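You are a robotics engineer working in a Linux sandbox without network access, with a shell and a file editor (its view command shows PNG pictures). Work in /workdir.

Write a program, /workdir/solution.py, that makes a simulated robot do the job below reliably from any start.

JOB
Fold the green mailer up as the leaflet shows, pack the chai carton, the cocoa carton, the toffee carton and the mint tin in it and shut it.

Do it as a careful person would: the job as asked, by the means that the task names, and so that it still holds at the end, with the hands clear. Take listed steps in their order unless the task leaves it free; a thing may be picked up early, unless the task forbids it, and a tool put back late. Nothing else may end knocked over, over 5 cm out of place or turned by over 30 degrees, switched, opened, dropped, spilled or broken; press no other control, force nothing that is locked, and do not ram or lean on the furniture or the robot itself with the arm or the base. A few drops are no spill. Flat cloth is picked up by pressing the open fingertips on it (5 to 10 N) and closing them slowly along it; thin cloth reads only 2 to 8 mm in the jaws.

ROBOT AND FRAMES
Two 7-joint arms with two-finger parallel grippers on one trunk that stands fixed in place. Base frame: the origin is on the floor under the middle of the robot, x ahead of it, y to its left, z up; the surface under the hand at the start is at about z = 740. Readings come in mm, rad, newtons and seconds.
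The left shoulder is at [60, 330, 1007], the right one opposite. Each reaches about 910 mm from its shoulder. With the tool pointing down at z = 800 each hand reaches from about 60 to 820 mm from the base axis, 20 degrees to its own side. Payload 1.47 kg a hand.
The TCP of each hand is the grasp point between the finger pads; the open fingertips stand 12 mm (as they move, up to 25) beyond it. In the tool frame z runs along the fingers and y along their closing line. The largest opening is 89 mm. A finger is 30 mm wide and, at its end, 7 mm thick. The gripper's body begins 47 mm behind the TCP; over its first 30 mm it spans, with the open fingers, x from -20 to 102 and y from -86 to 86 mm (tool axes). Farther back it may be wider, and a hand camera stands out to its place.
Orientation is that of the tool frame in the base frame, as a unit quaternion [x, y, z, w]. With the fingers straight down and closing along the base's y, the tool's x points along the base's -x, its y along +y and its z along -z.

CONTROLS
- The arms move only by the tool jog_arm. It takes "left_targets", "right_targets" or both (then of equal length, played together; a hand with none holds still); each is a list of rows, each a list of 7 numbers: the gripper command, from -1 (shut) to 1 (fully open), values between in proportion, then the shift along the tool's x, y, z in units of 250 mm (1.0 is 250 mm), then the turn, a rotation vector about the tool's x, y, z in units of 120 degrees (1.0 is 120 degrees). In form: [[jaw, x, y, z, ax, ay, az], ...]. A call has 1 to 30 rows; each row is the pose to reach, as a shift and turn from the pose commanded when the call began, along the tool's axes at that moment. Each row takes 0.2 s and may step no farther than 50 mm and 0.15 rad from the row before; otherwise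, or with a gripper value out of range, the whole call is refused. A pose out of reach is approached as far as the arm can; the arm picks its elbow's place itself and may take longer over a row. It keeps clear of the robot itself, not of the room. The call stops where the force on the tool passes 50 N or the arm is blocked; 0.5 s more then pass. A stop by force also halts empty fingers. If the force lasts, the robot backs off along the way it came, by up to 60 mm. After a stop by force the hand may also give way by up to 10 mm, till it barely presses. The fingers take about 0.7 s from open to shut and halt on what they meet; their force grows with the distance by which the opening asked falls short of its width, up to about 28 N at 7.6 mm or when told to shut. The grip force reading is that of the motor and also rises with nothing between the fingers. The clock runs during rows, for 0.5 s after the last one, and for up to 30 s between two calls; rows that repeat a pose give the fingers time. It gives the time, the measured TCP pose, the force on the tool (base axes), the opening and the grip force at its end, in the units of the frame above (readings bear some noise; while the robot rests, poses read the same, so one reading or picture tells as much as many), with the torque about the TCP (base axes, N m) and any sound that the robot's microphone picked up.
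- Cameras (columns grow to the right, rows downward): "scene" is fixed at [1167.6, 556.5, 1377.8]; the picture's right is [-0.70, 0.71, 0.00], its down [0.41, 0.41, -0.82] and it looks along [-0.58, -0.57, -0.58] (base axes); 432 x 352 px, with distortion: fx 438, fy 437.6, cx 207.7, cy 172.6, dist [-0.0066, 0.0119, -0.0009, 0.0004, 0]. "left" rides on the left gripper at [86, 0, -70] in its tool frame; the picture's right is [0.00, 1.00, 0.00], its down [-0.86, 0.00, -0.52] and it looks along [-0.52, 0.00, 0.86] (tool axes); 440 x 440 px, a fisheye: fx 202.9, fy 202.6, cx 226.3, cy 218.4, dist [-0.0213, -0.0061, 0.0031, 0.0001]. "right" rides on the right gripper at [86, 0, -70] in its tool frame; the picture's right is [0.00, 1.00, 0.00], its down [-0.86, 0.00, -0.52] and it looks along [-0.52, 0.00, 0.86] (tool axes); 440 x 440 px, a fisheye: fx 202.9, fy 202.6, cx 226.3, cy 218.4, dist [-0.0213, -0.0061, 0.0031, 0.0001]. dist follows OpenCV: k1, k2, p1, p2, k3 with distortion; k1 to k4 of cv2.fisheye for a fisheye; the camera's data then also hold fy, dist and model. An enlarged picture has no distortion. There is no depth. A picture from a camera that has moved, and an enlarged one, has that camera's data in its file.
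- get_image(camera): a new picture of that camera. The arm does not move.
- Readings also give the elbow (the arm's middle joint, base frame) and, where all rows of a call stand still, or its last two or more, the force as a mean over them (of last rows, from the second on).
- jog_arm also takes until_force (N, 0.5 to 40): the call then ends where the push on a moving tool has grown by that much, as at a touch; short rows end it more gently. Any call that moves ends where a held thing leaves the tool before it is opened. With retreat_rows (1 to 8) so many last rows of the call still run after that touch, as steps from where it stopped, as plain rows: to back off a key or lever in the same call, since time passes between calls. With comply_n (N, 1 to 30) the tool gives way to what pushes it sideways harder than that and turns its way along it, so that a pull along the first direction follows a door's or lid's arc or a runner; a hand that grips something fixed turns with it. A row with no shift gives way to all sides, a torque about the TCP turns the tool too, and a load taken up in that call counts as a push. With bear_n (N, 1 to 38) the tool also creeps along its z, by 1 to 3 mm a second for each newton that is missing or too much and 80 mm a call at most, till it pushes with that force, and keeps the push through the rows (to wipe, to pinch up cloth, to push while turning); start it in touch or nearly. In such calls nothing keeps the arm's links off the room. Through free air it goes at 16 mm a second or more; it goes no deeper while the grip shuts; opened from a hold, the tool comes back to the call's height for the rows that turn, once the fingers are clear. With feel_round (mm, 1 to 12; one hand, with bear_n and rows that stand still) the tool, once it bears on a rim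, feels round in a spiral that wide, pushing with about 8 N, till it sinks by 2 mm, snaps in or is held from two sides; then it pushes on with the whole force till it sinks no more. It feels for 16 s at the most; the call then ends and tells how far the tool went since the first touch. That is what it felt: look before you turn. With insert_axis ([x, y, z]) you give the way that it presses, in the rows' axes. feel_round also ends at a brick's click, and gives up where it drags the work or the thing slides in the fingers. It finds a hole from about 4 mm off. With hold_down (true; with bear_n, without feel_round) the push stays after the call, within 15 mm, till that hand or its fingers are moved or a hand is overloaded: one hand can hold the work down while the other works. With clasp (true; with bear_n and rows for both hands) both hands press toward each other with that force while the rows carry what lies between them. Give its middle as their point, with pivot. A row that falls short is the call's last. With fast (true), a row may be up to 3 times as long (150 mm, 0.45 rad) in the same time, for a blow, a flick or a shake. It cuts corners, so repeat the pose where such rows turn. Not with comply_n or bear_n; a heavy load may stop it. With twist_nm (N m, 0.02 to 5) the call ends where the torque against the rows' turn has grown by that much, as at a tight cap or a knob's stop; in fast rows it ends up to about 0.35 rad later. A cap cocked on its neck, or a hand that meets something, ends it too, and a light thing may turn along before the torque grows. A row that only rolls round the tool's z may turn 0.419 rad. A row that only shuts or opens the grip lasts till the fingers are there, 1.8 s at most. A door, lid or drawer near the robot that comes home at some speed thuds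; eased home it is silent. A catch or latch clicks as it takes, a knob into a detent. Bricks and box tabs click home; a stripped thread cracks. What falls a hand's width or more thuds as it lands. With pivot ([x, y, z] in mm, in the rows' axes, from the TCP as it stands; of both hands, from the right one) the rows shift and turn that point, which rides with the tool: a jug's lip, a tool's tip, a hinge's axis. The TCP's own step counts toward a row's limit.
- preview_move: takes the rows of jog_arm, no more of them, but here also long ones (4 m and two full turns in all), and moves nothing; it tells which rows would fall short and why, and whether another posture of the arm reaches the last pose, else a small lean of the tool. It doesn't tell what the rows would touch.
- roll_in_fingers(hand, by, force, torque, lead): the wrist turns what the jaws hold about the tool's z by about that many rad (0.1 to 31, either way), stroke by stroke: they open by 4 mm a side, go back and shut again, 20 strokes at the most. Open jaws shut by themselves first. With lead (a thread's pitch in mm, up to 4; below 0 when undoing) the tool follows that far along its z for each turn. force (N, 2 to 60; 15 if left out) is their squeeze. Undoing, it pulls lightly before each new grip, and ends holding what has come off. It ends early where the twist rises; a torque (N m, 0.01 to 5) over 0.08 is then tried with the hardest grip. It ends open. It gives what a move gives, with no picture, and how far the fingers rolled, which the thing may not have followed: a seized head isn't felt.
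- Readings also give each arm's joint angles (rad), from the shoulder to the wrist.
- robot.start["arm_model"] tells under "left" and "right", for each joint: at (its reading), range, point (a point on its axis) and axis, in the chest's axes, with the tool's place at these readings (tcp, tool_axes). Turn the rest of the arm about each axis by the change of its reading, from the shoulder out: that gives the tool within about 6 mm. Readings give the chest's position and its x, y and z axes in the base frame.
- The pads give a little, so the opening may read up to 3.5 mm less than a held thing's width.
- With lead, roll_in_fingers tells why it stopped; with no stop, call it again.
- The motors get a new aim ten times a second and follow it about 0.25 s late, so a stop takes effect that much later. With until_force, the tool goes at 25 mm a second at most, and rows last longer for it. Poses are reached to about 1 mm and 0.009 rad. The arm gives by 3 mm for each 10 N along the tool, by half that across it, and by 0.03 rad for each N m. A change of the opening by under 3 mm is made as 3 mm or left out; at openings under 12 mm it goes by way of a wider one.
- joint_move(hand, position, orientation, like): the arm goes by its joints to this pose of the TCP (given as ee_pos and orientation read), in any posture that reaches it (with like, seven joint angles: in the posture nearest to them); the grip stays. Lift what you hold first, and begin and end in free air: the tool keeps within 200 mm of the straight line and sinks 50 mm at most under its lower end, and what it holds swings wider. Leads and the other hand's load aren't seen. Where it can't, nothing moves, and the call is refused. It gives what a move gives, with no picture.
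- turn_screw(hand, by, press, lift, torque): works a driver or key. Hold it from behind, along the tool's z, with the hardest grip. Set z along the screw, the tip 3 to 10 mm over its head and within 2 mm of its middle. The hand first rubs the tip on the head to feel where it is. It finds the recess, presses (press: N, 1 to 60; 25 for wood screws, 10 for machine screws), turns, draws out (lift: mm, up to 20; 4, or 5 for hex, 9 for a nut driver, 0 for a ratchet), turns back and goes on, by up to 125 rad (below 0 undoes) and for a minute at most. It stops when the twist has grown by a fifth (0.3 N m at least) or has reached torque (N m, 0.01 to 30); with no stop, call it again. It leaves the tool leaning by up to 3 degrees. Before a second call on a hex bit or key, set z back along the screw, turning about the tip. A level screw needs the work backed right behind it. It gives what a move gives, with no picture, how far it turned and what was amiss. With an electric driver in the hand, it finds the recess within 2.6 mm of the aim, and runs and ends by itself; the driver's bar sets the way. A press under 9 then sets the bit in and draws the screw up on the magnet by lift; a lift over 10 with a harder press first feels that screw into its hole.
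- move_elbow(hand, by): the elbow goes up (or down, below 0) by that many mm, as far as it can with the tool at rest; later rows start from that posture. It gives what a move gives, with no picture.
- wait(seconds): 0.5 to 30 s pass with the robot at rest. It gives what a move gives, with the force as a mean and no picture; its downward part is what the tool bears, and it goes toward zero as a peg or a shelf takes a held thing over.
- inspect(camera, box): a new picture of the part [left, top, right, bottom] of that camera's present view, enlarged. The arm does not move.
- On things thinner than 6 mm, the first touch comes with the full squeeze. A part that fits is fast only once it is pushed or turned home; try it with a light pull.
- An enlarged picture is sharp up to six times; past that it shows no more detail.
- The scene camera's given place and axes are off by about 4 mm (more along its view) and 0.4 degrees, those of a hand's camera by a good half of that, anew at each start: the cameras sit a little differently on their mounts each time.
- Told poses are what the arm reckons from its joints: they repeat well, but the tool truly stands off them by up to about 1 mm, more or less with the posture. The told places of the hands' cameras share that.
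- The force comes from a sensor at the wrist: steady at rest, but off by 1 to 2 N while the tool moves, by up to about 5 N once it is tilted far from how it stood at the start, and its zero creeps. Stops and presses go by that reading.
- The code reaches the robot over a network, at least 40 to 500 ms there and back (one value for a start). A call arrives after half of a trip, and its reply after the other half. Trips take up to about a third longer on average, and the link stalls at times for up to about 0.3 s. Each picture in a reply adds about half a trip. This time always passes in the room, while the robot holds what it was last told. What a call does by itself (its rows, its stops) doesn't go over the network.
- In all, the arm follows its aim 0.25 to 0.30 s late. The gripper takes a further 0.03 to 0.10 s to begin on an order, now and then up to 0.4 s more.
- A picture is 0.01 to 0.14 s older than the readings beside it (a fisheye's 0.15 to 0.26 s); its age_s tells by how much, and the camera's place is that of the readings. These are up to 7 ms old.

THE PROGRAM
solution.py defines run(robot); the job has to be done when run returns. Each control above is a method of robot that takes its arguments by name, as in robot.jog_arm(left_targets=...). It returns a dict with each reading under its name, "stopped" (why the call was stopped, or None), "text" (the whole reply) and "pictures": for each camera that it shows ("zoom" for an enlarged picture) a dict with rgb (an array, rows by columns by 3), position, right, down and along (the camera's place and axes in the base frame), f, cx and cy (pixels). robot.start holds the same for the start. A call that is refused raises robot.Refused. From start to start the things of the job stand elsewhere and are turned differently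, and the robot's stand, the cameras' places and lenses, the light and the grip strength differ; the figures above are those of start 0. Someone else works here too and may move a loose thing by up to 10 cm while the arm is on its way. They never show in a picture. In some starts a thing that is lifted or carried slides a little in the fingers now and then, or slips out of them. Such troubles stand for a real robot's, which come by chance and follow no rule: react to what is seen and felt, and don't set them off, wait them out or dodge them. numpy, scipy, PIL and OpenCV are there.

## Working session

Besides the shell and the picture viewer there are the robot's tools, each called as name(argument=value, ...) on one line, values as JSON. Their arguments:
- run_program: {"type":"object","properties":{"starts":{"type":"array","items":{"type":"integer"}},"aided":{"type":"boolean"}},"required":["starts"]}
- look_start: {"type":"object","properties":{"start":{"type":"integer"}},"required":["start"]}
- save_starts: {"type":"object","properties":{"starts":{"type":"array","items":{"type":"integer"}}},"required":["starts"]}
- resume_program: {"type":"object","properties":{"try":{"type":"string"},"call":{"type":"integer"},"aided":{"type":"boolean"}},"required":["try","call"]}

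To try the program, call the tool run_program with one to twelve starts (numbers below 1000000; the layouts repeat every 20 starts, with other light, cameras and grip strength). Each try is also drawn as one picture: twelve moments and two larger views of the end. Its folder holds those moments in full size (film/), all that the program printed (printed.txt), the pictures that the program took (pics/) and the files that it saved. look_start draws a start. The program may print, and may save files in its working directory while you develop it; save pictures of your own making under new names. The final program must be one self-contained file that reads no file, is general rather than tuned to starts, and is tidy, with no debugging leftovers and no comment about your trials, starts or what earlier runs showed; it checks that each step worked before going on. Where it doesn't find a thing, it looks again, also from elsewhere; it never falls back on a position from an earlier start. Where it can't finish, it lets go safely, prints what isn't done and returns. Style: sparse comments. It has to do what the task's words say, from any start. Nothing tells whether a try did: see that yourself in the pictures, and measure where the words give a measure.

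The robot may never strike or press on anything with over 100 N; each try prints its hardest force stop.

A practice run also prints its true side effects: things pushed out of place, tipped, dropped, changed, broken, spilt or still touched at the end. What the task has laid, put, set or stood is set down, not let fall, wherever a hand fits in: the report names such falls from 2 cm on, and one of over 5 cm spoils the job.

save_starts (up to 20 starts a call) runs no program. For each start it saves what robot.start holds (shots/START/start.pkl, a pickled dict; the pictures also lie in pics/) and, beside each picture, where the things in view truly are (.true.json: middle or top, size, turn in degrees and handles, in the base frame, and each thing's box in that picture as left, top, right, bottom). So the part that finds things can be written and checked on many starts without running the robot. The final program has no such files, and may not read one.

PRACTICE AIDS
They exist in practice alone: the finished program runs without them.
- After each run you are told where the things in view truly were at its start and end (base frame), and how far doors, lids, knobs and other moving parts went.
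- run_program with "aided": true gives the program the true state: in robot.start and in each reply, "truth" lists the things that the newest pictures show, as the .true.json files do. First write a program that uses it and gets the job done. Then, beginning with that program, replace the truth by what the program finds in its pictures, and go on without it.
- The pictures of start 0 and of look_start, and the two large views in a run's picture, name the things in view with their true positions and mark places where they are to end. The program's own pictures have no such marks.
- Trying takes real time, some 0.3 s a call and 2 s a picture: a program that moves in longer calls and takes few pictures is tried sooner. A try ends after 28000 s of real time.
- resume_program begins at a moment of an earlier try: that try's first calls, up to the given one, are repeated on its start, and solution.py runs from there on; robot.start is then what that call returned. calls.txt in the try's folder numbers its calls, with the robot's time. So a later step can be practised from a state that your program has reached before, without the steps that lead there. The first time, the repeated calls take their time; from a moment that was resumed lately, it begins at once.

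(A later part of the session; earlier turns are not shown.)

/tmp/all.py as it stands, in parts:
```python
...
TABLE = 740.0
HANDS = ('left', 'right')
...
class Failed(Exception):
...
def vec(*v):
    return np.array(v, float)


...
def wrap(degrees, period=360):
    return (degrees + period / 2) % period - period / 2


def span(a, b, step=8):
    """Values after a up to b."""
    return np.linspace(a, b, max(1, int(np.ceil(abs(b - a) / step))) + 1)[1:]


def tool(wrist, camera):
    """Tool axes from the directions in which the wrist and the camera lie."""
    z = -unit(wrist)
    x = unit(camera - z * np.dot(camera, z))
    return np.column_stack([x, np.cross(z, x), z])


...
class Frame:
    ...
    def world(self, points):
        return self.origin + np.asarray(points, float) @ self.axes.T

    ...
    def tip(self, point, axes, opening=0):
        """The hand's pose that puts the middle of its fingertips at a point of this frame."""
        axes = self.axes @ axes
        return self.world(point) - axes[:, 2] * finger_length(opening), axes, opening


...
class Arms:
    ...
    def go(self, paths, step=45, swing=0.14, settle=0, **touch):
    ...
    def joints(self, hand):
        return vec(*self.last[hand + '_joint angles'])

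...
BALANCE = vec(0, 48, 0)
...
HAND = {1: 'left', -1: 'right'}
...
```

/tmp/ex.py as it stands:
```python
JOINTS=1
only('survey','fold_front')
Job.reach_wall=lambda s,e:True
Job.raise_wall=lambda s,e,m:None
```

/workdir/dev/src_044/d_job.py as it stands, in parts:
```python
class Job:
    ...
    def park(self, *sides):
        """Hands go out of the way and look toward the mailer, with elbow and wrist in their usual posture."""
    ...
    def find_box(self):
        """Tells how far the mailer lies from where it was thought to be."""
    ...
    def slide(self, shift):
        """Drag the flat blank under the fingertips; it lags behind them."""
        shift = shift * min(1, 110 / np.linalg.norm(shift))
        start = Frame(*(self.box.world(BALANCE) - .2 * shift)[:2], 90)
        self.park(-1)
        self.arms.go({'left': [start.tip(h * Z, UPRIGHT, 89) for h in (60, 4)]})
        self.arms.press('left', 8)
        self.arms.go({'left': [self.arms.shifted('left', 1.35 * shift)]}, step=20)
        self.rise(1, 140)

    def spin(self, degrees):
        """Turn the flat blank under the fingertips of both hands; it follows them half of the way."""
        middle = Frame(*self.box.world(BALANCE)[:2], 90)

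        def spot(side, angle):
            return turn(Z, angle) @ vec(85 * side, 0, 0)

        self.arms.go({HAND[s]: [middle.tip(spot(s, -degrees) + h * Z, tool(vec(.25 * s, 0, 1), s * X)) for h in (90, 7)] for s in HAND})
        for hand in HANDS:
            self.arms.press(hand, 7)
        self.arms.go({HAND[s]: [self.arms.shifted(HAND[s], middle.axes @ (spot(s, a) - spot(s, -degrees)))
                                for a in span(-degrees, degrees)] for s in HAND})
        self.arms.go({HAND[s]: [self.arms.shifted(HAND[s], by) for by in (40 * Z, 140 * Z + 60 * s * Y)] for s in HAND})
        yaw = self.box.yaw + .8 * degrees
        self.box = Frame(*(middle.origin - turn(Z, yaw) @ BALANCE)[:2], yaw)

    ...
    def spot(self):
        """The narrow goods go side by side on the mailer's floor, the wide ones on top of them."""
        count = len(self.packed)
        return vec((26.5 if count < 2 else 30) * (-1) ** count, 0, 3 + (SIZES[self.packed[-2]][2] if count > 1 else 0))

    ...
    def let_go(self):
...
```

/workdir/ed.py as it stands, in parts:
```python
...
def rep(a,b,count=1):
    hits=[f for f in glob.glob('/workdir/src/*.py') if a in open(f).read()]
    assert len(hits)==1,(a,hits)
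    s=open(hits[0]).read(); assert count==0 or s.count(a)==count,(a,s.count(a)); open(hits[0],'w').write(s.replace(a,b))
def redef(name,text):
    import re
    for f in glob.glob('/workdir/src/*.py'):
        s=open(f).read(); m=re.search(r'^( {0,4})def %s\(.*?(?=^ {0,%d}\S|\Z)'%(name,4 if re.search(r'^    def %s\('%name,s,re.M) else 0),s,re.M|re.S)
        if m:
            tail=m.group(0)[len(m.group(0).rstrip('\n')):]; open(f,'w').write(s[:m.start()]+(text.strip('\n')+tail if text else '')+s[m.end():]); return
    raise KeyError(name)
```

```bash
cd /workdir && sed -n 220,560p src/d_job.py; cat src/e_run.py
```

```text
        self.arms.heard = ''
        self.move(side, astride(side, 250, 210, 50))
        self.arms.go({holder: [tipped(by, *grip) for by in span(0, tipping)]}, swing=.1)
        self.arms.go({worker: [tipped(tipping, *astride(side, x, z, 90, opening))
                               for x, z, opening in ((250, 30, 10), (240, -95, 10), (172, -95, 10), (172, -50, 55))]})
        paths = {worker: [], holder: []}
        for angle in span(-27, 108, 6):
            c, s = cs(angle)
            lean = np.clip(115 - angle, 50, 90)
            by = max(0, tipping + lean - 90)
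            paths[worker].append(tipped(by, *astride(side, 88.2 + 87 * c, 1.5 + 87 * s, lean)))
            paths[holder].append(tipped(by, *grip))
        self.arms.go(paths, step=15)
        over = [(42, 50, 55), (42, 30, 55), (40, 15, 50), (32, 5, 44), (22, 0, 37)]
        self.move(side, *[astride(side, 90.5, *key, -1) for key in over], step=5, swing=.1)
        self.move(side, *[astride(side, 90.5, z, 0, opening, -1) for z, opening in ((21, 30), (23, 14))], step=2)
        self.bends.update({(name, side): 90 for name in SIDE_WALL})

    def seat_tab(self, side):
        """Squeeze the rolled wall and stroke it downward till its tab clicks."""
        for opening in (8, 7, 8.5, 5):
            self.move(side, on_side(side, opening, 1), step=2, settle=2)
            for lift in range(-3, -22, -3):
                self.move(side, on_side(side, opening, lift), step=2)
                if 'click' in self.arms.heard:
                    return
                if self.arms.force(HAND[side])[2] > 26:
                    break
            self.arms.ease(HAND[side], 14)
            self.move(side, on_side(side, 14, 1), step=3)
        raise Failed('the tab did not click into its slot')

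    def level_side(self, side):
        """Let go of a locked wall and press its inner half fully home with the rib on the back of a finger."""
        self.arms.ease(HAND[side], 36)
        self.move(side, on_side(side, 36, 65), on_side(side, 0, 65, 11.5), settle=2)
        self.move(side, on_side(side, 0, 35, 11.5), step=8)
        self.arms.press(HAND[side], 15)
        self.move(side, on_side(side, 0, 60, 11.5), on_side(side, 36, 100))

    def fold_side(self, side, tipping):
        self.move(side, (vec(200 * side, 0, 170), tool(vec(side, -.2, 1), -Y), 60))
        self.find_box()
        ears = [(BACK, 'back ear'), (FRONT, 'front ear')]
        for _ in range(3):
            for end, ear in ears:
                self.fold_ear(side, end)
                self.bends[ear, side] = 90
            self.find_box()
            ears = list(dropwhile(lambda ear: self.bend(ear[1], side) > 55, ears))
            if not ears:
                self.roll_side(side, tipping)
                self.seat_tab(side)
                return
        raise Failed('the ears do not stay in')

    def regrip_back(self):
        """Pinch the upright back wall anew if it has slid in the fingers."""
        for _ in range(3):
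            self.find_box()
            point, axes, _ = self.grip(1)
            if np.linalg.norm(point - on_wall(BACK, 90)[0]) < 4 and abs(axes[0, 1]) < .035 and self.arms.opening('left') < 3.7:
                return
            self.arms.ease('left', 24)
            self.find_box()
            self.move(1, on_wall(BACK, 89, 24), on_wall(BACK, 89, 10), on_wall(BACK, 89), on_wall(BACK, 90, lift=.5), step=10, settle=3)

    def fold_right(self):
        self.regrip_back()
        self.fold_side(-1, 40)
        self.arms.ease('right', 0)
        self.move(1, on_wall(BACK, 88, 24), on_wall(BACK, 88, 24), on_wall(BACK, 88, 24, 100), on_wall(BACK, 88, 24, 130, lift=20))

    def fold_left(self):
        self.fold_side(1, 0)
        self.level_side(1)
        self.park(1)
        y = min(135, self.edge - 115)
        self.carry(-1, Frame(485 - y / 7, y, 90))
        self.level_side(-1)
        self.move(-1, (vec(-130, -100, 170), UPRIGHT, 60))

    def find_goods(self):
        """Find the goods that are still to be packed, and the jars behind them."""
        self.goods, wanted = {}, [name for name in SIZES if name not in self.packed]
        self.park(1, -1)
        for x, height in ((740, 190), (660, 260), (760, 260)):
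            self.arms.go({HAND[s]: [(vec(x, self.edge - 240 + 130 * s, TABLE + height), tool(vec(-.6, 0, 1), X), 89)] for s in HAND})
            views = self.look()
            self.goods = {name: frame for name in wanted if (frame := self.goods.get(name) or find_good(views, name, SIZES[name]))}
            if len(self.goods) == len(wanted):
                known = [(block_faces(SIZES[name]), frame) for name, frame in self.goods.items()]
                self.jars = find_jars(views, known, self.leaflet[:, 1].max(), self.edge)
                return
        raise Failed('not to be seen: ' + ', '.join(name for name in wanted if name not in self.goods))

    def spot(self):
        """The narrow goods go side by side on the mailer's floor, the wide ones on top of them."""
        count = len(self.packed)
        return vec((26.5 if count < 2 else 30) * (-1) ** count, 0, 3 + (SIZES[self.packed[-2]][2] if count > 1 else 0))

    def planner(self, name):
        goods = [surface(block_faces(SIZES[other]), frame) for other, frame in self.goods.items() if other != name]
        points = np.vstack([self.leaflet, self.jars, surface(mailer_faces(self.bends), self.box), *goods])
        return Planner(self.arms, SIZES[name], points, self.box, self.spot())

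    def holds(self, side):
        return self.arms.opening(HAND[side]) > self.arms.aim[HAND[side]][2] + 2

    def check_hold(self, side):
        if not self.holds(side):
            raise Failed('a good slipped out of the fingers')

    def pick(self, name, side, grip, slack):
        """Grip a good after a last look at it; gives the shut grip."""
        hand, size, expected = HAND[side], SIZES[name], self.goods[name]
        self.arms.go({hand: way_in(expected, grip)[:2]})
        frame = find_good(self.look(), name, size, expected)
        if frame:
            frame = self.goods[name] = Frame(*frame.origin[:2], expected.yaw + wrap(frame.yaw - expected.yaw, 180))
        if not frame or frame.gap(expected) > 14:
            raise Failed(f'the {name} has been moved')
        self.arms.go({hand: way_in(frame, grip)[2:]}, step=15)
        width = size[np.abs(grip[1][:2, 1]).argmax()]
        shut = (*grip[:2], width - SQUEEZE)
        self.arms.go({hand: [(*frame.tip(*grip[:2], width)[:2], shut[2])]}, settle=4)
        if not self.holds(side) or self.arms.opening(hand) > width + slack:
            raise Failed(f'the {name} is not square between the fingers')
        return shut

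    def set_down(self, side, place, shut, opening):
        """Lower a good till it stands and let go; a hand that has lost it goes no lower."""
        hand = HAND[side]
        for lift, how in ((18, dict(step=15)), (-1, dict(step=2.5, until_force=4))):
            if self.holds(side):
                self.arms.go({hand: [place.tip(*backed(shut, 0, lift))]}, **how)
        self.arms.go({hand: [self.arms.shifted(hand, 0 * Z, opening)]}, settle=3)

    def fetch(self, name, planner):
        """Bring a good that is far off or hemmed in to where it is easier to grip."""
        goals = [Frame(x, y, self.goods[name].yaw + by) for x in range(580, 790, 25) for by in range(-60, 61, 30)
                 for y in np.arange(self.leaflet[:, 1].max() + 80, self.edge - 50, 30)]
        _, way = planner.fetching(self.goods[name], goals)
        if not way:
            raise Failed(f'no hand gets at the {name}')
        side, grip, goal = way
        shut = self.pick(name, side, grip, 7)
        self.arms.go({HAND[side]: way_over(self.goods[name], goal, shut)}, step=30)
        self.set_down(side, goal, shut, grip[2])
        self.arms.go({HAND[side]: way_out(goal, grip)})
        self.goods[name] = find_good(self.look(), name, SIZES[name], goal) or goal

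    def stow(self, name, side, grip):
        size, (x, _, floor) = SIZES[name], self.spot()
        shut, loose = self.pick(name, side, grip, 2.5)[2], size[1] + 7
        self.rise(side, 78)
        self.check_hold(side)
        self.move(side, in_mailer(size, x, -90, 78, shut))
        self.find_box()
        self.check_hold(side)
        self.move(side, in_mailer(size, x, 0, 76, shut))
        self.set_down(side, self.box, in_mailer(size, x, 0, floor, shut), loose)
        self.arms.go({HAND[side]: [self.arms.shifted(HAND[side], 20 * Z)]}, step=8)
        self.move(side, in_mailer(size, x, 0, 80, loose), in_mailer(size, x, -20, 105, 80))
        view = self.look()[1 + HANDS.index(HAND[side])]
        top = self.box.world(self.spot() + grid(np.arange(-14, 15, 2), np.arange(-20, 21, 2), [size[2]]))
        if view.at(view.coloured(name), top).mean() < .25:
            raise Failed(f'the {name} is not to be seen in its place')
        self.packed.append(name)
        del self.goods[name]
        self.move(side, in_mailer(size, x, -40, 125, 80))

    def pack(self):
        self.find_box()
        self.find_goods()
        for name in SIZES:
            for tries_left in range(8, -1, -1):
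                try:
                    self.park(1, -1)
                    planner = self.planner(name)
                    cost, way = planner.packing(self.goods[name])
                    if cost < PACKABLE:
                        self.stow(name, *way)
                    else:
                        self.fetch(name, planner)
                except Failed:
                    if not tries_left:
                        raise
                    self.let_go()
                    self.find_goods()
                if name in self.packed:
                    break
            else:
                raise Failed(f'no grip was found to pack the {name}')

    def fold_tuck(self):
        """Pinch the upright lid's tuck flap at its end and crease it."""
        def at(angle, opening=0, back=0):
            flap, along = turn(X, angle), turn(Y, -22) @ X
            return vec(0, 51.6, 159.1) + flap @ (vec(56, 0, 29) + back * along), flap @ tool(along, Z), opening

        self.move(1, at(0, 60, 75), at(0, 60, 10))
        self.move(1, at(0, 50), at(0, 10), at(0), step=10, settle=3)
        self.move(1, *[at(a) for a in span(0, 124)])
        self.arms.wait(4)
        self.move(1, *[at(a) for a in span(124, 70)], at(70, 24), at(70, 24), at(70, 24, 100))

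    def fold_wing(self, side):
        """Push a wing round with one open finger, then squeeze it against the lid so that it springs back to square."""
        def at(angle, radius, opening, swing, slope=.7):
            axes = tool(vec(side * cs(swing)[0], cs(swing)[1], slope), Z)
            across = axes[:, 1] * np.sign(axes[1, 1])
            corner = vec(side * (77 + radius * cs(angle)[0]), 51.6 - radius * cs(angle)[1], 112)
            return corner + across * opening / 2 - 15 * axes[:, 0], axes, opening

        self.move(side, at(-20, 100, 50, 10, 1.1), at(-50, 42, 50, 15))
        self.move(side, *[at(a, np.interp(a, [-50, 0, 60], [42, 30, 36]), 50, np.interp(a, [40, 100], [15, 0]))
                          for a in span(-50, 115)], step=10)
        self.move(side, *[at(a, 36, 36 * cs(a)[1] + np.interp(a, [115, 135], [12, 1.5]), 0) for a in span(115, 162)], step=5)
        self.arms.wait(3)
        self.move(side, at(120, 45, 50, 0), at(90, 60, 70, 0), at(35, 120, 70, 0, 1.1), step=20)

    def lower_lid(self, start):
        """One left finger leads the lid down while the other bends the tuck flap in behind the front wall."""
        def on_lid(angle, along, bend=0, beyond=0):
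            return vec(0, 51.6, 59.5) + turn(X, angle) @ (along * Z + turn(X, bend) @ vec(0, 1.5, beyond))

        def between(rear, front):
            return (rear + front) / 2, tool(np.cross(X, rear - front), X), np.linalg.norm(rear - front)

        def guide(angle, along, bend, beyond, lag=0):
            return between(on_lid(angle - lag, along), on_lid(angle, 99.6, bend, beyond))

        def press(angle, slope):
            return between(on_lid(angle, 66), on_lid(angle, 66) - 62 * turn(X, slope) @ Y)

        keys = (20, 74, 104, 36, 5), (35, 68, 110, 36, 2), (48, 66, 116, 35), (58, 66, 116, 34), (66, 66, 112, 31), (71, 66, 109, 26)
        way = [guide(start, 93, 66, 38, 5.5), guide(start + 2, 81, 90, 36, 8), *[guide(*key) for key in keys if key[0] > start + 5],
               *[press(*key) for key in ((73, 11), (79, 7), (86, 3), (89, 2), (92.5, 2))]]
        self.move(1, backed(way[0], 50))
        zero = {hand: self.arms.force(hand) for hand in HANDS}
        for grip in way:
            self.arms.press('right', 14, zero['right'][2])
            self.move(1, grip, step=8)
            if np.linalg.norm(self.arms.force('left') - zero['left']) > 10:
                raise Failed('the lid is caught')

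    def hold_corner(self, side):
        for _ in range(4):
            self.move(side, on_corner(side, 30, 70, 40))
            if self.find_box() < 10:
                self.move(side, on_corner(side, 30, 50), step=25)
                self.move(side, on_corner(side, 30), step=5, until_force=8)
                if not self.arms.last['stopped']:
                    self.move(side, on_corner(side), settle=3)
                if 4 < self.arms.opening(HAND[side]) < 13:
                    return
                self.leave_corner(side)
        raise Failed('the side wall is not between the fingers')

    def leave_corner(self, side):
        self.arms.ease(HAND[side], 30)
        self.move(side, on_corner(side, 30, 50), on_corner(side, 30, 50), on_corner(side, 30, 50, 70))

    def fold_flap(self, flap, side, angle):
        self.bends[flap, side] = angle
        for _ in range(3):
            if flap == 'tuck':
                self.fold_tuck()
            else:
                self.fold_wing(side)
            self.find_box()
            if self.bend(flap, side) > angle / 2:
                return
        raise Failed(f"the lid's {flap} does not stay folded")

    def fold_flaps(self):
        self.park(1, -1)
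        self.hold_corner(-1)
        self.move(1, (vec(190, 50, 220), tool(vec(1, 0, .8), -Y), 60))
        self.fold_flap('tuck', 0, 72)
        self.fold_flap('wing', 1, 92)
        self.park(1)
        self.hold_corner(1)
        self.leave_corner(-1)
        self.fold_flap('wing', -1, 92)
        self.leave_corner(1)
        self.park(1, -1)

    def shut(self):
        for _ in range(3):
            self.move(-1, (vec(-175, 0, 105), tool(vec(-.4, 0, 1), -Y), 50), on_rim(60, 30))
            self.find_box()
            self.move(-1, on_rim(20, 8), on_rim(0, 4), step=20)
            with suppress(Failed):
                self.lower_lid(min(60, self.bends.get(('lid', 0), 0)))
            self.let_go()
            self.park(1, -1)
            self.arms.wait(5)
            self.bends['lid', 0] = self.bends['tuck', 0] = 90
            for _ in range(2):
                self.find_box()
                self.bends['lid', 0] = self.bend('lid', 0)
                if self.bends['lid', 0] >= 85:
                    return
            if min(self.bend('wing', side) for side in HAND) < 50:
                break
        raise Failed('the lid does not stay shut')

    def let_go(self):
        for side, hand in HAND.items():
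            if self.arms.pose(hand)[0][2] < TABLE + 200:
                with suppress(Failed):
                    if self.holds(side) and self.arms.aim[hand][2] > 25:
                        self.arms.go({hand: [self.arms.shifted(hand, -110 * Z)]}, step=4, until_force=4)
                with suppress(Failed):
                    self.arms.ease(hand, min(89, self.arms.opening(hand) + 12))
                    back = -70 * self.arms.aim[hand][1][:, 2]
                    self.arms.go({hand: [self.arms.shifted(hand, back + up * Z) for up in (0, 70)]}, step=20)


STEPS = (('finding the blank', Job.survey), ('raising the front wall', Job.fold_front), ('raising the back wall', Job.fold_back),
         ('locking the right wall', Job.fold_right), ('locking the left wall', Job.fold_left), ('packing the goods', Job.pack),
         ("folding the lid's flaps", Job.fold_flaps), ('shutting the lid', Job.shut))


def run(robot):
    job = Job(robot)
    for i, (_, step) in enumerate(STEPS):
        try:
            step(job)
        except (Failed, robot.Refused) as why:
            print(f"Not done: {', '.join(name for name, _ in STEPS[i:])} ({why}).")
            with suppress(Failed, robot.Refused):
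                job.let_go()
            return
    print('The mailer is folded, packed and shut.')
```

```bash
cd /workdir && cat ed.py; grep -n "def find_mailer" -A32 src/b_eyes.py; cat scan.py
```

```text
import glob
def rep(a,b,count=1):
    hits=[f for f in glob.glob('/workdir/src/*.py') if a in open(f).read()]
    assert len(hits)==1,(a,hits)
    s=open(hits[0]).read(); assert count==0 or s.count(a)==count,(a,s.count(a)); open(hits[0],'w').write(s.replace(a,b))
def redef(name,text):
    import re
    for f in glob.glob('/workdir/src/*.py'):
        s=open(f).read(); m=re.search(r'^( {0,4})def %s\(.*?(?=^ {0,%d}\S|\Z)'%(name,4 if re.search(r'^    def %s\('%name,s,re.M) else 0),s,re.M|re.S)
        if m:
            tail=m.group(0)[len(m.group(0).rstrip('\n')):]; open(f,'w').write(s[:m.start()]+(text.strip('\n')+tail if text else '')+s[m.end():]); return
    raise KeyError(name)
236:def find_mailer(views, bends, expected):
237-    def fit(reach, turns, step):
238-        frames = [Frame(*expected.origin[:2], expected.yaw + by) for by in turns]
239-        frame = refine(views, green, faces, search(views, green, faces, frames, reach, step), (1.5 * step, 4, 3))
240-        return contrast(views, green, faces, frame)[0], frame
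241-
242-    faces = mailer_faces(bends)
243-    near, far = fit(16, (0, -3, 3, -7, 7), 4), fit(120, range(-42, 43, 6), 8)
244-    score, frame = far if far[0] > near[0] + .05 else near
245-    if score < .15:
246-        return None
247-    # The finished tray's cut edges are brown.
248-    return refine(views, foreign, faces, frame, (12, 8, 5)) if LAST_WALL in bends else frame
249-
250-
251-def find_bend(views, frame, bends, panel):
252-    """The angle of one crease that covers the most green and the least bare table."""
253-    def fit(angle):
254-        faces = mailer_faces({**bends, panel: angle})
255-        return sum(np.sum(view.silhouette(faces, frame) * (view.green + view.foreign - 1)) / view.scale(frame.origin) ** 2
256-                   for view in views) - abs(angle - bends.get(panel, 0))
257-
258-    return max(range(-10, 131, 5), key=fit)
259-
260-
261-def find_table_edge(views, beyond):
262-    """The y of the table's left edge: a step in colour that all the views put on one line."""
263-    ys = np.arange(beyond, beyond + 400)
264-    spots = grid(np.arange(400, 1150, 3), ys, [TABLE])[:, :, 0]
265-    score = 0
266-    for view in views:
267-        shade = uniform_filter(np.log(np.nan_to_num(view.colours(spots)) + 12), (15, 3, 1))
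268-        bare = view.at(view.foreign, spots[:, :-4] - 4 * Y) < .5
import sys,re,glob,numpy as np,collections
F=collections.defaultdict(list); M=collections.defaultdict(list)
for f in sorted(sum([glob.glob(f'runs/{r}_*/log.txt') for r in sys.argv[1:]],[])):
    n=f.split('start')[1].split('/')[0]; step=''
    for l in open(f):
        if l.startswith('STEP'): step=l.split()[1].replace('fold_','')
        m=re.search(r'@(\S+)$',l)
        if not m: continue
        for h,x in re.findall(r'\|([LR]) [-\d,]+ o\d+ F([-\d,]+)',l): F[step+':'+m[1]+h].append((round(np.linalg.norm([float(v) for v in x.split(',')])),n))
        b=re.search(r'\| M ([-\d,]+) ',l)
        if b: M[step+':'+m[1]].append((round(np.linalg.norm([float(v) for v in b[1].split(',')][:2])),n))
print('FORCE',' '.join('%s %d/%d(%s)'%(k,np.median([x[0] for x in v]),*max(v)) for k,v in F.items() if max(v)[0]>=6))
print('MOVE',' '.join('%s %d(%s)'%(k,*max(v)) for k,v in M.items() if max(v)[0]>=5 and not re.search('slide|spin|carry|survey',k)))
```

```bash
cd /workdir && cat > /tmp/e.py <<'EOF'
from ed import *
rep("for h in (60, 4)]})", "for h in (60, 20, 11, 6)]})")
rep("""        self.arms.go({HAND[s]: [middle.tip(spot(s, -degrees) + h * Z, tool(vec(.25 * s, 0, 1), s * X)) for h in (90, 7)] for s in HAND})
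""","""        self.arms.go({HAND[s]: [middle.tip(spot(s, -degrees) + h * Z, tool(vec(.25 * s, 0, 1), s * X))
                                for h in (90, 25, 15, 9)] for s in HAND})
""")
rep("""                                for a in span(-degrees, degrees)] for s in HAND})
""","""                                for a in span(-degrees, degrees)] for s in HAND}, until_force=18)
""")
redef('lay_out','''
    def nudge(self):
        """Turn or drag the blank toward its place; tells whether that was needed."""
        off = wrap(168 - self.box.yaw)
        if abs(off) > 24:
            shift = vec(460, self.edge - 140, TABLE) - self.box.world(BALANCE)
            if np.linalg.norm(shift) < 45:
                self.spin(np.clip(off - 12 * np.sign(off), -45, 45))
                return True
        else:
            overhang = self.box.world([(18, -88, 0), (46, -77, 0)])[:, 1].min() - self.edge
            shift = vec(490 - off - self.box.origin[0], 14 - overhang, 0)
            if abs(shift[0]) < 22 and abs(shift[1]) < 7:
                return False
        self.slide(shift)
        return True

    def lay_out(self):
        """Bring the blank's front wall out over the table's left edge."""
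        for _ in range(24):
            if max(abs(self.arms.joints(hand)[0]) for hand in HANDS) > 1.2:
                self.park(1, -1)
            try:
                if not self.nudge():
                    return
            except Failed:
                self.let_go()
            self.find_box()
        raise Failed('the blank does not follow the fingers')
''')
EOF
python3 /tmp/e.py 2>&1 || PYTHONPATH=/workdir python3 /tmp/e.py; ./mk.sh /tmp/ex.py; grep -n "def nudge" -A3 src/d_job.py
```

```text
113:    def nudge(self):
114-        """Turn or drag the blank toward its place; tells whether that was needed."""
115-        off = wrap(168 - self.box.yaw)
116-        if abs(off) > 24:
```

run_program(starts=[3007,3009,3010,3012,3015,3016], aided=true)

```text
start 3007: the program ran to its end; ended at 131 s after 95 calls; force stops 0; side effects: none; picture: runs/047_start3007/film.png
truly, at the start (base frame, mm): green mailer middle [521.0, -86.0, 741.0], turned 30.0 degrees; chai carton middle [881.0, -280.0, 751.0], turned -121.0 degrees; green mailer inside top [519.0, -82.0, 743.0], turned 30.0 degrees; cocoa carton middle [799.0, -17.0, 750.0], turned 133.0 degrees; toffee carton middle [817.0, -117.0, 750.0], turned 93.0 degrees; mint tin middle [719.0, -222.0, 749.0], turned -20.0 degrees; green mailer tuck flap middle [405.0, 118.0, 741.0], turned to -0.0 degrees (shut 90.0, open 0.0); green mailer lid middle [442.0, 52.0, 741.0], turned to -0.0 degrees (shut 90.0, open 0.0); green mailer right lid wing middle [527.0, 102.0, 741.0], turned to 0.0 degrees (shut 90.0, open 0.0); leaflet middle [499.0, -416.0, 873.0], turned 179.0 degrees; green mailer back wall middle [481.0, -16.0, 741.0], turned to -0.0 degrees (shut 90.0, open 0.0);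 green mailer left lid wing middle [357.0, 4.0, 741.0], turned to 0.0 degrees (shut 90.0, open 0.0); green mailer right back ear middle [575.0, 36.0, 741.0], turned to 0.0 degrees (shut 90.0, open 0.0); green mailer left inner wall middle [364.0, -176.0, 741.0], turned to -0.0 degrees (shut 90.0, open 0.0); green mailer left front ear middle [468.0, -208.0, 741.0], turned to -0.0 degrees (shut 90.0, open 0.0); green mailer left wall top middle [391.0, -160.0, 741.0], turned to -0.0 degrees (shut 90.0, open 0.0)
truly, at the end (base frame, mm): green mailer middle [477.0, 56.0, 742.0], turned 153.0 degrees; chai carton middle [881.0, -280.0, 751.0], turned -121.0 degrees; green mailer inside top [475.0, 52.0, 743.0], turned 153.0 degrees; cocoa carton middle [799.0, -17.0, 750.0], turned 133.0 degrees; toffee carton middle [817.0, -117.0, 750.0], turned 93.0 degrees; mint tin middle [719.0, -222.0, 749.0], turned -20.0 degrees; leaflet middle [499.0, -416.0, 873.0], turned 179.0 degrees; green mailer front wall middle [513.0, 127.0, 742.0], turned to 0.1 degrees (shut 90.0, open 0.0); green mailer right front ear middle [417.0, 176.0, 742.0], turned to 0.1 degrees (shut 90.0, open 0.0); green mailer left front ear middle [608.0, 77.0, 742.0], turned to 0.3 degrees (shut 90.0, open 0.0); green mailer right outer wall middle [372.0, 110.0, 742.0], turned to 0.1 degrees (shut 90.0, open 0.0); green mailer left outer wall middle [581.0, 2.0, 742.0], turned to 0.0 degrees (shut 90.0, open 0.0); green mailer right wall top middle [343.0, 125.0, 742.0], turned to 0.0 degrees (shut 90.0, open 0.0); green mailer left wall top middle [610.0, -13.0, 742.0], turned to 0.2 degrees (shut 90.0, open 0.0); green mailer right inner wall middle [315.0, 139.0, 742.0], turned to 0.0 degrees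 (shut 90.0, open 0.0); green mailer left inner wall middle [638.0, -27.0, 742.0], turned to 0.1 degrees (shut 90.0, open 0.0)
truly, parts that move: green mailer tuck flap turns from 90 (shut) to 0 (open) degrees: -0 at the start, -0 to -0 on the way, -0 at the end; green mailer lid turns from 90 (shut) to 0 (open) degrees: -0 at the start, -0 to 0.1 on the way, 0 at the end; green mailer right lid wing turns from 90 (shut) to 0 (open) degrees: 0 at the start, 0 to 0.3 on the way, 0.3 at the end; green mailer back wall turns from 90 (shut) to 0 (open) degrees: -0 at the start, -0 to -0 on the way, -0 at the end; green mailer left lid wing turns from 90 (shut) to 0 (open) degrees: 0 at the start, 0 to 0.3 on the way, 0.3 at the end; green mailer right back ear turns from 90 (shut) to 0 (open) degrees: 0 at the start, 0 to 0.3 on the way, 0.3 at the end; green mailer left inner wall turns from 90 (shut) to 0 (open) degrees: -0 at the start, -0 to 0.1 on the way, 0.1 at the end; green mailer left front ear turns from 90 (shut) to 0 (open) degrees: -0 at the start, -0 to 0.3 on the way, 0.3 at the end

start 3009: the program ran to its end; ended at 175 s after 113 calls; force stops 0; side effects: none; picture: runs/047_start3009/film.png
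truly, at the start (base frame, mm): green mailer middle [508.0, -51.0, 741.0], turned 26.0 degrees; chai carton middle [821.0, 71.0, 751.0], turned 111.0 degrees; green mailer inside top [506.0, -47.0, 743.0], turned 26.0 degrees; cocoa carton middle [814.0, -291.0, 750.0], turned -136.0 degrees; toffee carton middle [774.0, -83.0, 750.0], turned -56.0 degrees; mint tin middle [766.0, -209.0, 749.0], turned -36.0 degrees; leaflet middle [509.0, -394.0, 873.0], turned -175.0 degrees; green mailer lid middle [437.0, 92.0, 741.0], turned to -0.0 degrees (shut 90.0, open 0.0); green mailer tuck flap middle [404.0, 160.0, 741.0], turned to -0.0 degrees (shut 90.0, open 0.0); green mailer right lid wing middle [526.0, 136.0, 741.0], turned to 0.0 degrees (shut 90.0, open 0.0); green mailer back wall middle [472.0, 22.0, 741.0], turned to -0.0 degrees (shut 90.0, open 0.0); green mailer left lid wing middle [349.0, 49.0, 741.0], turned to 0.0 degrees (shut 90.0, open 0.0); green mailer right back ear middle [569.0, 67.0, 741.0], turned to 0.0 degrees (shut 90.0, open 0.0); green mailer left back ear middle [376.0, -27.0, 741.0], turned to 0.0 degrees (shut 90.0, open 0.0); green mailer right outer wall middle [613.0, 1.0, 741.0], turned to -0.0 degrees (shut 90.0, open 0.0); green mailer right wall top middle [642.0, 15.0, 741.0], turned to -0.0 degrees (shut 90.0, open 0.0)
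truly, at the end (base frame, mm): green mailer middle [469.0, 58.0, 742.0], turned 145.0 degrees; chai carton middle [821.0, 71.0, 751.0], turned 111.0 degrees; green mailer inside top [467.0, 54.0, 743.0], turned 145.0 degrees; cocoa carton middle [814.0, -291.0, 750.0], turned -136.0 degrees; toffee carton middle [774.0, -83.0, 750.0], turned -56.0 degrees; mint tin middle [766.0, -209.0, 749.0], turned -36.0 degrees; leaflet middle [509.0, -394.0, 873.0], turned -175.0 degrees; green mailer front wall middle [515.0, 124.0, 742.0], turned to 0.2 degrees (shut 90.0, open 0.0); green mailer right front ear middle [426.0, 184.0, 742.0], turned to 0.0 degrees (shut 90.0, open 0.0); green mailer left front ear middle [603.0, 62.0, 742.0], turned to 0.1 degrees (shut 90.0, open 0.0); green mailer right outer wall middle [373.0, 125.0, 742.0], turned to 0.0 degrees (shut 90.0, open 0.0); green mailer right wall top middle [346.0, 143.0, 742.0], turned to 0.0 degrees (shut 90.0, open 0.0); green mailer left outer wall middle [566.0, -9.0, 742.0], turned to 0.1 degrees (shut 90.0, open 0.0); green mailer right inner wall middle [320.0, 161.0, 742.0], turned to 0.0 degrees (shut 90.0, open 0.0); green mailer left wall top middle [593.0, -28.0, 742.0], turned to 0.2 degrees (shut 90.0, open 0.0); green mailer left inner wall middle [618.0, -46.0, 742.0], turned to 0.1 degrees (shut 90.0, open 0.0)
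truly, parts that move: green mailer lid turns from 90 (shut) to 0 (open) degrees: -0 at the start, -0 to 0.1 on the way, 0 at the end; green mailer tuck flap turns from 90 (shut) to 0 (open) degrees: -0 at the start, -0 to -0 on the way, -0 at the end; green mailer right lid wing turns from 90 (shut) to 0 (open) degrees: 0 at the start, 0 to 0.2 on the way, 0.2 at the end; green mailer back wall turns from 90 (shut) to 0 (open) degrees: -0 at the start, -0 to -0 on the way, -0 at the end; green mailer left lid wing turns from 90 (shut) to 0 (open) degrees: 0 at the start, 0 to 0.3 on the way, 0.3 at the end; green mailer right back ear turns from 90 (shut) to 0 (open) degrees: 0 at the start, 0 to 0.3 on the way, 0.3 at the end; green mailer left back ear turns from 90 (shut) to 0 (open) degrees: 0 at the start, 0 to 0.4 on the way, 0.4 at the end; green mailer right outer wall turns from 90 (shut) to 0 (open) degrees: -0 at the start, -0 to -0 on the way, 0 at the end

start 3010: the program ran to its end; ended at 99 s after 75 calls; force stops 0; side effects: none; picture: runs/047_start3010/film.png
truly, at the start (base frame, mm): green mailer middle [629.0, 87.0, 741.0], turned 48.0 degrees; chai carton middle [878.0, 187.0, 751.0], turned 166.0 degrees; green mailer inside top [626.0, 90.0, 743.0], turned 48.0 degrees; cocoa carton middle [823.0, -1.0, 750.0], turned 124.0 degrees; toffee carton middle [803.0, -198.0, 750.0], turned 148.0 degrees; mint tin middle [747.0, -95.0, 749.0], turned -2.0 degrees; green mailer tuck flap middle [455.0, 245.0, 741.0], turned to -0.0 degrees (shut 90.0, open 0.0); green mailer left lid wing middle [445.0, 122.0, 741.0], turned to 0.0 degrees (shut 90.0, open 0.0); green mailer lid middle [511.0, 195.0, 741.0], turned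 to -0.0 degrees (shut 90.0, open 0.0); green mailer right lid wing middle [577.0, 267.0, 741.0], turned to 0.0 degrees (shut 90.0, open 0.0); green mailer back wall middle [569.0, 142.0, 741.0], turned to -0.0 degrees (shut 90.0, open 0.0); green mailer left back ear middle [498.0, 61.0, 741.0], turned to 0.0 degrees (shut 90.0, open 0.0); green mailer right back ear middle [643.0, 220.0, 741.0], turned to 0.0 degrees (shut 90.0, open 0.0); green mailer left outer wall middle [550.0, 0.0, 741.0], turned to -0.0 degrees (shut 90.0, open 0.0); leaflet middle [530.0, -344.0, 873.0], turned -179.0 degrees; green mailer left wall top middle [528.0, -24.0, 741.0], turned to -0.0 degrees (shut 90.0, open 0.0)
truly, at the end (base frame, mm): green mailer middle [473.0, 156.0, 742.0], turned 146.0 degrees; chai carton middle [878.0, 187.0, 751.0], turned 166.0 degrees; green mailer inside top [470.0, 153.0, 743.0], turned 146.0 degrees; cocoa carton middle [823.0, -1.0, 750.0], turned 124.0 degrees; toffee carton middle [803.0, -198.0, 750.0], turned 148.0 degrees; mint tin middle [747.0, -95.0, 749.0], turned -2.0 degrees; leaflet middle [530.0, -344.0, 873.0], turned -179.0 degrees; green mailer front wall middle [517.0, 223.0, 742.0], turned to 0.2 degrees (shut 90.0, open 0.0); green mailer right front ear middle [428.0, 282.0, 742.0], turned to 0.2 degrees (shut 90.0, open 0.0); green mailer left front ear middle [606.0, 162.0, 742.0], turned to 0.1 degrees (shut 90.0, open 0.0); green mailer right outer wall middle [375.0, 222.0, 742.0], turned to 0.1 degrees (shut 90.0, open 0.0); green mailer right wall top middle [348.0, 240.0, 742.0], turned to 0.0 degrees (shut 90.0, open 0.0); green mailer left outer wall middle [570.0, 91.0, 742.0], turned to 0.1 degrees (shut 90.0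, open 0.0); green mailer right inner wall middle [322.0, 257.0, 742.0], turned to -0.0 degrees (shut 90.0, open 0.0); green mailer left wall top middle [597.0, 72.0, 742.0], turned to 0.1 degrees (shut 90.0, open 0.0); green mailer left inner wall middle [623.0, 55.0, 742.0], turned to 0.0 degrees (shut 90.0, open 0.0)
truly, parts that move: green mailer tuck flap turns from 90 (shut) to 0 (open) degrees: -0 at the start, -0 to -0 on the way, -0 at the end; green mailer left lid wing turns from 90 (shut) to 0 (open) degrees: 0 at the start, 0 to 0.4 on the way, 0.4 at the end; green mailer lid turns from 90 (shut) to 0 (open) degrees: -0 at the start, -0 to 0.1 on the way, 0 at the end; green mailer right lid wing turns from 90 (shut) to 0 (open) degrees: 0 at the start, 0 to 0.2 on the way, 0.2 at the end; green mailer back wall turns from 90 (shut) to 0 (open) degrees: -0 at the start, -0 to -0 on the way, -0 at the end; green mailer left back ear turns from 90 (shut) to 0 (open) degrees: 0 at the start, 0 to 0.5 on the way, 0.4 at the end; green mailer right back ear turns from 90 (shut) to 0 (open) degrees: 0 at the start, 0 to 0.4 on the way, 0.3 at the end; green mailer left outer wall turns from 90 (shut) to 0 (open) degrees: -0 at the start, -0 to 0.1 on the way, 0.1 at the end

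start 3012: the program ran to its end; ended at 106 s after 72 calls; force stops 0; side effects: none; picture: runs/047_start3012/film.png
truly, at the start (base frame, mm): green mailer middle [610.0, 74.0, 741.0], turned 67.0 degrees; chai carton middle [813.0, 168.0, 751.0], turned 165.0 degrees; green mailer inside top [606.0, 75.0, 743.0], turned 67.0 degrees; cocoa carton middle [811.0, 38.0, 750.0], turned 162.0 degrees; toffee carton middle [776.0, -57.0, 750.0], turned 162.0 degrees; mint tin middle [743.0, -146.0, 749.0], turned -93.0 degrees; leaflet middle [579.0, -322.0, 873.0], turned -178.0 degrees; green mailer tuck flap middle [394.0, 167.0, 741.0], turned to -0.0 degrees (shut 90.0, open 0.0); green mailer right lid wing middle [502.0, 227.0, 741.0], turned to 0.0 degrees (shut 90.0, open 0.0); green mailer left inner wall middle [538.0, -93.0, 741.0], turned to -0.0 degrees (shut 90.0, open 0.0); green mailer lid middle [463.0, 137.0, 741.0], turned to -0.0 degrees (shut 90.0, open 0.0); green mailer left wall top middle [550.0, -64.0, 741.0], turned to -0.0 degrees (shut 90.0, open 0.0); green mailer right back ear middle [580.0, 204.0, 741.0], turned to 0.0 degrees (shut 90.0, open 0.0); green mailer left back ear middle [495.0, 7.0, 741.0], turned to 0.0 degrees (shut 90.0, open 0.0); green mailer left outer wall middle [563.0, -34.0, 741.0], turned to -0.0 degrees (shut 90.0, open 0.0); green mailer back wall middle [536.0, 106.0, 741.0], turned to -0.0 degrees (shut 90.0, open 0.0)
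truly, at the end (base frame, mm): green mailer middle [484.0, 153.0, 742.0], turned 155.0 degrees; chai carton middle [813.0, 168.0, 751.0], turned 165.0 degrees; green mailer inside top [482.0, 149.0, 743.0], turned 155.0 degrees; cocoa carton middle [811.0, 38.0, 750.0], turned 162.0 degrees; toffee carton middle [776.0, -57.0, 750.0], turned 162.0 degrees; mint tin middle [743.0, -146.0, 749.0], turned -93.0 degrees; leaflet middle [579.0, -322.0, 873.0], turned -178.0 degrees; green mailer front wall middle [517.0, 225.0, 742.0], turned to 0.2 degrees (shut 90.0, open 0.0); green mailer right front ear middle [419.0, 269.0, 742.0], turned to 0.1 degrees (shut 90.0, open 0.0); green mailer left front ear middle [614.0, 179.0, 742.0], turned to 0.3 degrees (shut 90.0, open 0.0); green mailer right outer wall middle [377.0, 202.0, 742.0], turned to 0.0 degrees (shut 90.0, open 0.0); green mailer left outer wall middle [590.0, 103.0, 742.0], turned to 0.1 degrees (shut 90.0, open 0.0); green mailer right wall top middle [348.0, 216.0, 742.0], turned to 0.0 degrees (shut 90.0, open 0.0); green mailer left wall top middle [620.0, 89.0, 742.0], turned to 0.1 degrees (shut 90.0, open 0.0); green mailer right inner wall middle [319.0, 229.0, 742.0], turned to -0.0 degrees (shut 90.0, open 0.0); green mailer left inner wall middle [648.0, 76.0, 742.0], turned to 0.0 degrees (shut 90.0, open 0.0)
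truly, parts that move: green mailer tuck flap turns from 90 (shut) to 0 (open) degrees: -0 at the start, -0 to 0.2 on the way, 0.2 at the end; green mailer right lid wing turns from 90 (shut) to 0 (open) degrees: 0 at the start, 0 to 0.3 on the way, 0.3 at the end; green mailer left inner wall turns from 90 (shut) to 0 (open) degrees: -0 at the start, -0 to -0 on the way, 0 at the end; green mailer lid turns from 90 (shut) to 0 (open) degrees: -0 at the start, -0 to -0 on the way, 0 at the end; green mailer left wall top turns from 90 (shut) to 0 (open) degrees: -0 at the start, -0 to 0.1 on the way, 0.1 at the end; green mailer right back ear turns from 90 (shut) to 0 (open) degrees: 0 at the start, 0 to 0.4 on the way, 0.2 at the end; green mailer left back ear turns from 90 (shut) to 0 (open) degrees: 0 at the start, 0 to 0.4 on the way, 0.3 at the end; green mailer left outer wall turns from 90 (shut) to 0 (open) degrees: -0 at the start, -0 to 0.1 on the way, 0.1 at the end

start 3015: the program ran to its end; ended at 128 s after 101 calls; force stops 0; side effects: none; picture: runs/047_start3015/film.png
truly, at the start (base frame, mm): green mailer middle [565.0, 4.0, 741.0], turned 41.0 degrees; chai carton middle [737.0, -76.0, 751.0], turned -86.0 degrees; green mailer inside top [562.0, 7.0, 743.0], turned 41.0 degrees; cocoa carton middle [814.0, -73.0, 750.0], turned 79.0 degrees; toffee carton middle [717.0, -267.0, 750.0], turned -94.0 degrees; mint tin middle [680.0, -164.0, 749.0], turned 36.0 degrees; leaflet middle [513.0, -429.0, 873.0], turned 176.0 degrees; green mailer lid middle [461.0, 124.0, 741.0], turned to -0.0 degrees (shut 90.0, open 0.0); green mailer back wall middle [512.0, 65.0, 741.0], turned to -0.0 degrees (shut 90.0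, open 0.0); green mailer left lid wing middle [386.0, 60.0, 741.0], turned to 0.0 degrees (shut 90.0, open 0.0); green mailer left back ear middle [432.0, -7.0, 741.0], turned to 0.0 degrees (shut 90.0, open 0.0); green mailer tuck flap middle [411.0, 181.0, 741.0], turned to -0.0 degrees (shut 90.0, open 0.0); green mailer right lid wing middle [534.0, 189.0, 741.0], turned to -0.0 degrees (shut 90.0, open 0.0); green mailer right back ear middle [594.0, 134.0, 741.0], turned to 0.0 degrees (shut 90.0, open 0.0); green mailer left outer wall middle [476.0, -73.0, 741.0], turned to -0.0 degrees (shut 90.0, open 0.0); green mailer left wall top middle [452.0, -94.0, 741.0], turned to -0.0 degrees (shut 90.0, open 0.0)
truly, at the end (base frame, mm): green mailer middle [483.0, 52.0, 742.0], turned 154.0 degrees; chai carton middle [737.0, -76.0, 751.0], turned -86.0 degrees; green mailer inside top [481.0, 48.0, 743.0], turned 154.0 degrees; cocoa carton middle [814.0, -73.0, 750.0], turned 79.0 degrees; toffee carton middle [717.0, -267.0, 750.0], turned -94.0 degrees; mint tin middle [680.0, -164.0, 749.0], turned 36.0 degrees; leaflet middle [513.0, -429.0, 873.0], turned 176.0 degrees; green mailer front wall middle [518.0, 124.0, 742.0], turned to 0.1 degrees (shut 90.0, open 0.0); green mailer right front ear middle [422.0, 170.0, 742.0], turned to 0.2 degrees (shut 90.0, open 0.0); green mailer left front ear middle [614.0, 75.0, 742.0], turned to 0.3 degrees (shut 90.0, open 0.0); green mailer right outer wall middle [377.0, 104.0, 742.0], turned to 0.0 degrees (shut 90.0, open 0.0); green mailer left outer wall middle [588.0, 0.0, 742.0], turned to 0.0 degrees (shut 90.0, open 0.0); green mailer right wall top middle [348.0, 118.0, 742.0], turned to -0.0 degrees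 (shut 90.0, open 0.0); green mailer left wall top middle [617.0, -14.0, 742.0], turned to 0.1 degrees (shut 90.0, open 0.0); green mailer right inner wall middle [320.0, 132.0, 742.0], turned to 0.0 degrees (shut 90.0, open 0.0); green mailer left inner wall middle [645.0, -28.0, 742.0], turned to 0.0 degrees (shut 90.0, open 0.0)
truly, parts that move: green mailer lid turns from 90 (shut) to 0 (open) degrees: -0 at the start, -0 to 0.1 on the way, 0 at the end; green mailer back wall turns from 90 (shut) to 0 (open) degrees: -0 at the start, -0 to -0 on the way, -0 at the end; green mailer left lid wing turns from 90 (shut) to 0 (open) degrees: 0 at the start, 0 to 0.3 on the way, 0.3 at the end; green mailer left back ear turns from 90 (shut) to 0 (open) degrees: 0 at the start, 0 to 0.4 on the way, 0.3 at the end; green mailer tuck flap turns from 90 (shut) to 0 (open) degrees: -0 at the start, -0 to 0.1 on the way, 0.1 at the end; green mailer right lid wing turns from 90 (shut) to 0 (open) degrees: -0 at the start, -0 to 0.3 on the way, 0.3 at the end; green mailer right back ear turns from 90 (shut) to 0 (open) degrees: 0 at the start, 0 to 0.4 on the way, 0.3 at the end; green mailer left outer wall turns from 90 (shut) to 0 (open) degrees: -0 at the start, -0 to -0 on the way, 0 at the end

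start 3016: the program ran to its end; ended at 96 s after 81 calls; force stops 0; side effects: none; picture: runs/047_start3016/film.png
truly, at the start (base frame, mm): green mailer middle [623.0, 38.0, 741.0], turned 101.0 degrees; chai carton middle [850.0, 76.0, 751.0], turned 135.0 degrees; green mailer inside top [619.0, 37.0, 743.0], turned 101.0 degrees; cocoa carton middle [792.0, -52.0, 750.0], turned -126.0 degrees; toffee carton middle [923.0, 232.0, 750.0], turned -65.0 degrees; mint tin middle [860.0, -184.0, 749.0], turned 154.0 degrees; leaflet middle [588.0, -276.0, 873.0], turned 177.0 degrees; green mailer right lid wing middle [447.0, 103.0, 741.0], turned to 0.0 degrees (shut 90.0, open 0.0); green mailer right back ear middle [524.0, 128.0, 741.0], turned to 0.0 degrees (shut 90.0, open 0.0); green mailer left lid wing middle [485.0, -89.0, 741.0], turned to 0.0 degrees (shut 90.0, open 0.0); green mailer right inner wall middle [588.0, 216.0, 741.0], turned to -0.0 degrees (shut 90.0, open 0.0); green mailer right wall top middle [594.0, 185.0, 741.0], turned to -0.0 degrees (shut 90.0, open 0.0); green mailer lid middle [466.0, 7.0, 741.0], turned to -0.0 degrees (shut 90.0, open 0.0); green mailer right outer wall middle [600.0, 153.0, 741.0], turned to -0.0 degrees (shut 90.0, open 0.0); green mailer left back ear middle [566.0, -83.0, 741.0], turned to 0.0 degrees (shut 90.0, open 0.0); green mailer tuck flap middle [392.0, -7.0, 741.0], turned to -0.0 degrees (shut 90.0, open 0.0)
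truly, at the end (base frame, mm): green mailer middle [473.0, 206.0, 742.0], turned 148.0 degrees; chai carton middle [850.0, 76.0, 751.0], turned 135.0 degrees; green mailer inside top [470.0, 203.0, 743.0], turned 148.0 degrees; cocoa carton middle [792.0, -52.0, 750.0], turned -126.0 degrees; toffee carton middle [923.0, 232.0, 750.0], turned -65.0 degrees; mint tin middle [860.0, -184.0, 749.0], turned 154.0 degrees; leaflet middle [588.0, -276.0, 873.0], turned 177.0 degrees; green mailer front wall middle [515.0, 274.0, 742.0], turned to 0.1 degrees (shut 90.0, open 0.0); green mailer right front ear middle [423.0, 330.0, 742.0], turned to 0.1 degrees (shut 90.0, open 0.0); green mailer left front ear middle [605.0, 217.0, 742.0], turned to 0.1 degrees (shut 90.0, open 0.0); green mailer right outer wall middle [373.0, 268.0, 742.0], turned to 0.0 degrees (shut 90.0, open 0.0); green mailer left outer wall middle [573.0, 144.0, 742.0], turned to 0.1 degrees (shut 90.0, open 0.0); green mailer right wall top middle [345.0, 285.0, 742.0], turned to 0.0 degrees (shut 90.0, open 0.0); green mailer right inner wall middle [318.0, 301.0, 742.0], turned to 0.0 degrees (shut 90.0, open 0.0); green mailer left wall top middle [600.0, 127.0, 742.0], turned to -0.0 degrees (shut 90.0, open 0.0); green mailer left inner wall middle [627.0, 111.0, 742.0], turned to -0.0 degrees (shut 90.0, open 0.0)
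truly, parts that move: green mailer right lid wing turns from 90 (shut) to 0 (open) degrees: 0 at the start, 0 to 0.4 on the way, 0.4 at the end; green mailer right back ear turns from 90 (shut) to 0 (open) degrees: 0 at the start, 0 to 0.5 on the way, 0.5 at the end; green mailer left lid wing turns from 90 (shut) to 0 (open) degrees: 0 at the start, 0 to 0.3 on the way, 0.3 at the end; green mailer right inner wall turns from 90 (shut) to 0 (open) degrees: -0 at the start, -0 to -0 on the way, 0 at the end; green mailer right wall top turns from 90 (shut) to 0 (open) degrees: -0 at the start, -0 to -0 on the way, 0 at the end; green mailer lid turns from 90 (shut) to 0 (open) degrees: -0 at the start, -0 to -0 on the way, 0 at the end; green mailer right outer wall turns from 90 (shut) to 0 (open) degrees: -0 at the start, -0 to -0 on the way, 0 at the end; green mailer left back ear turns from 90 (shut) to 0 (open) degrees: 0 at the start, 0 to 0.5 on the way, 0.5 at the end
```

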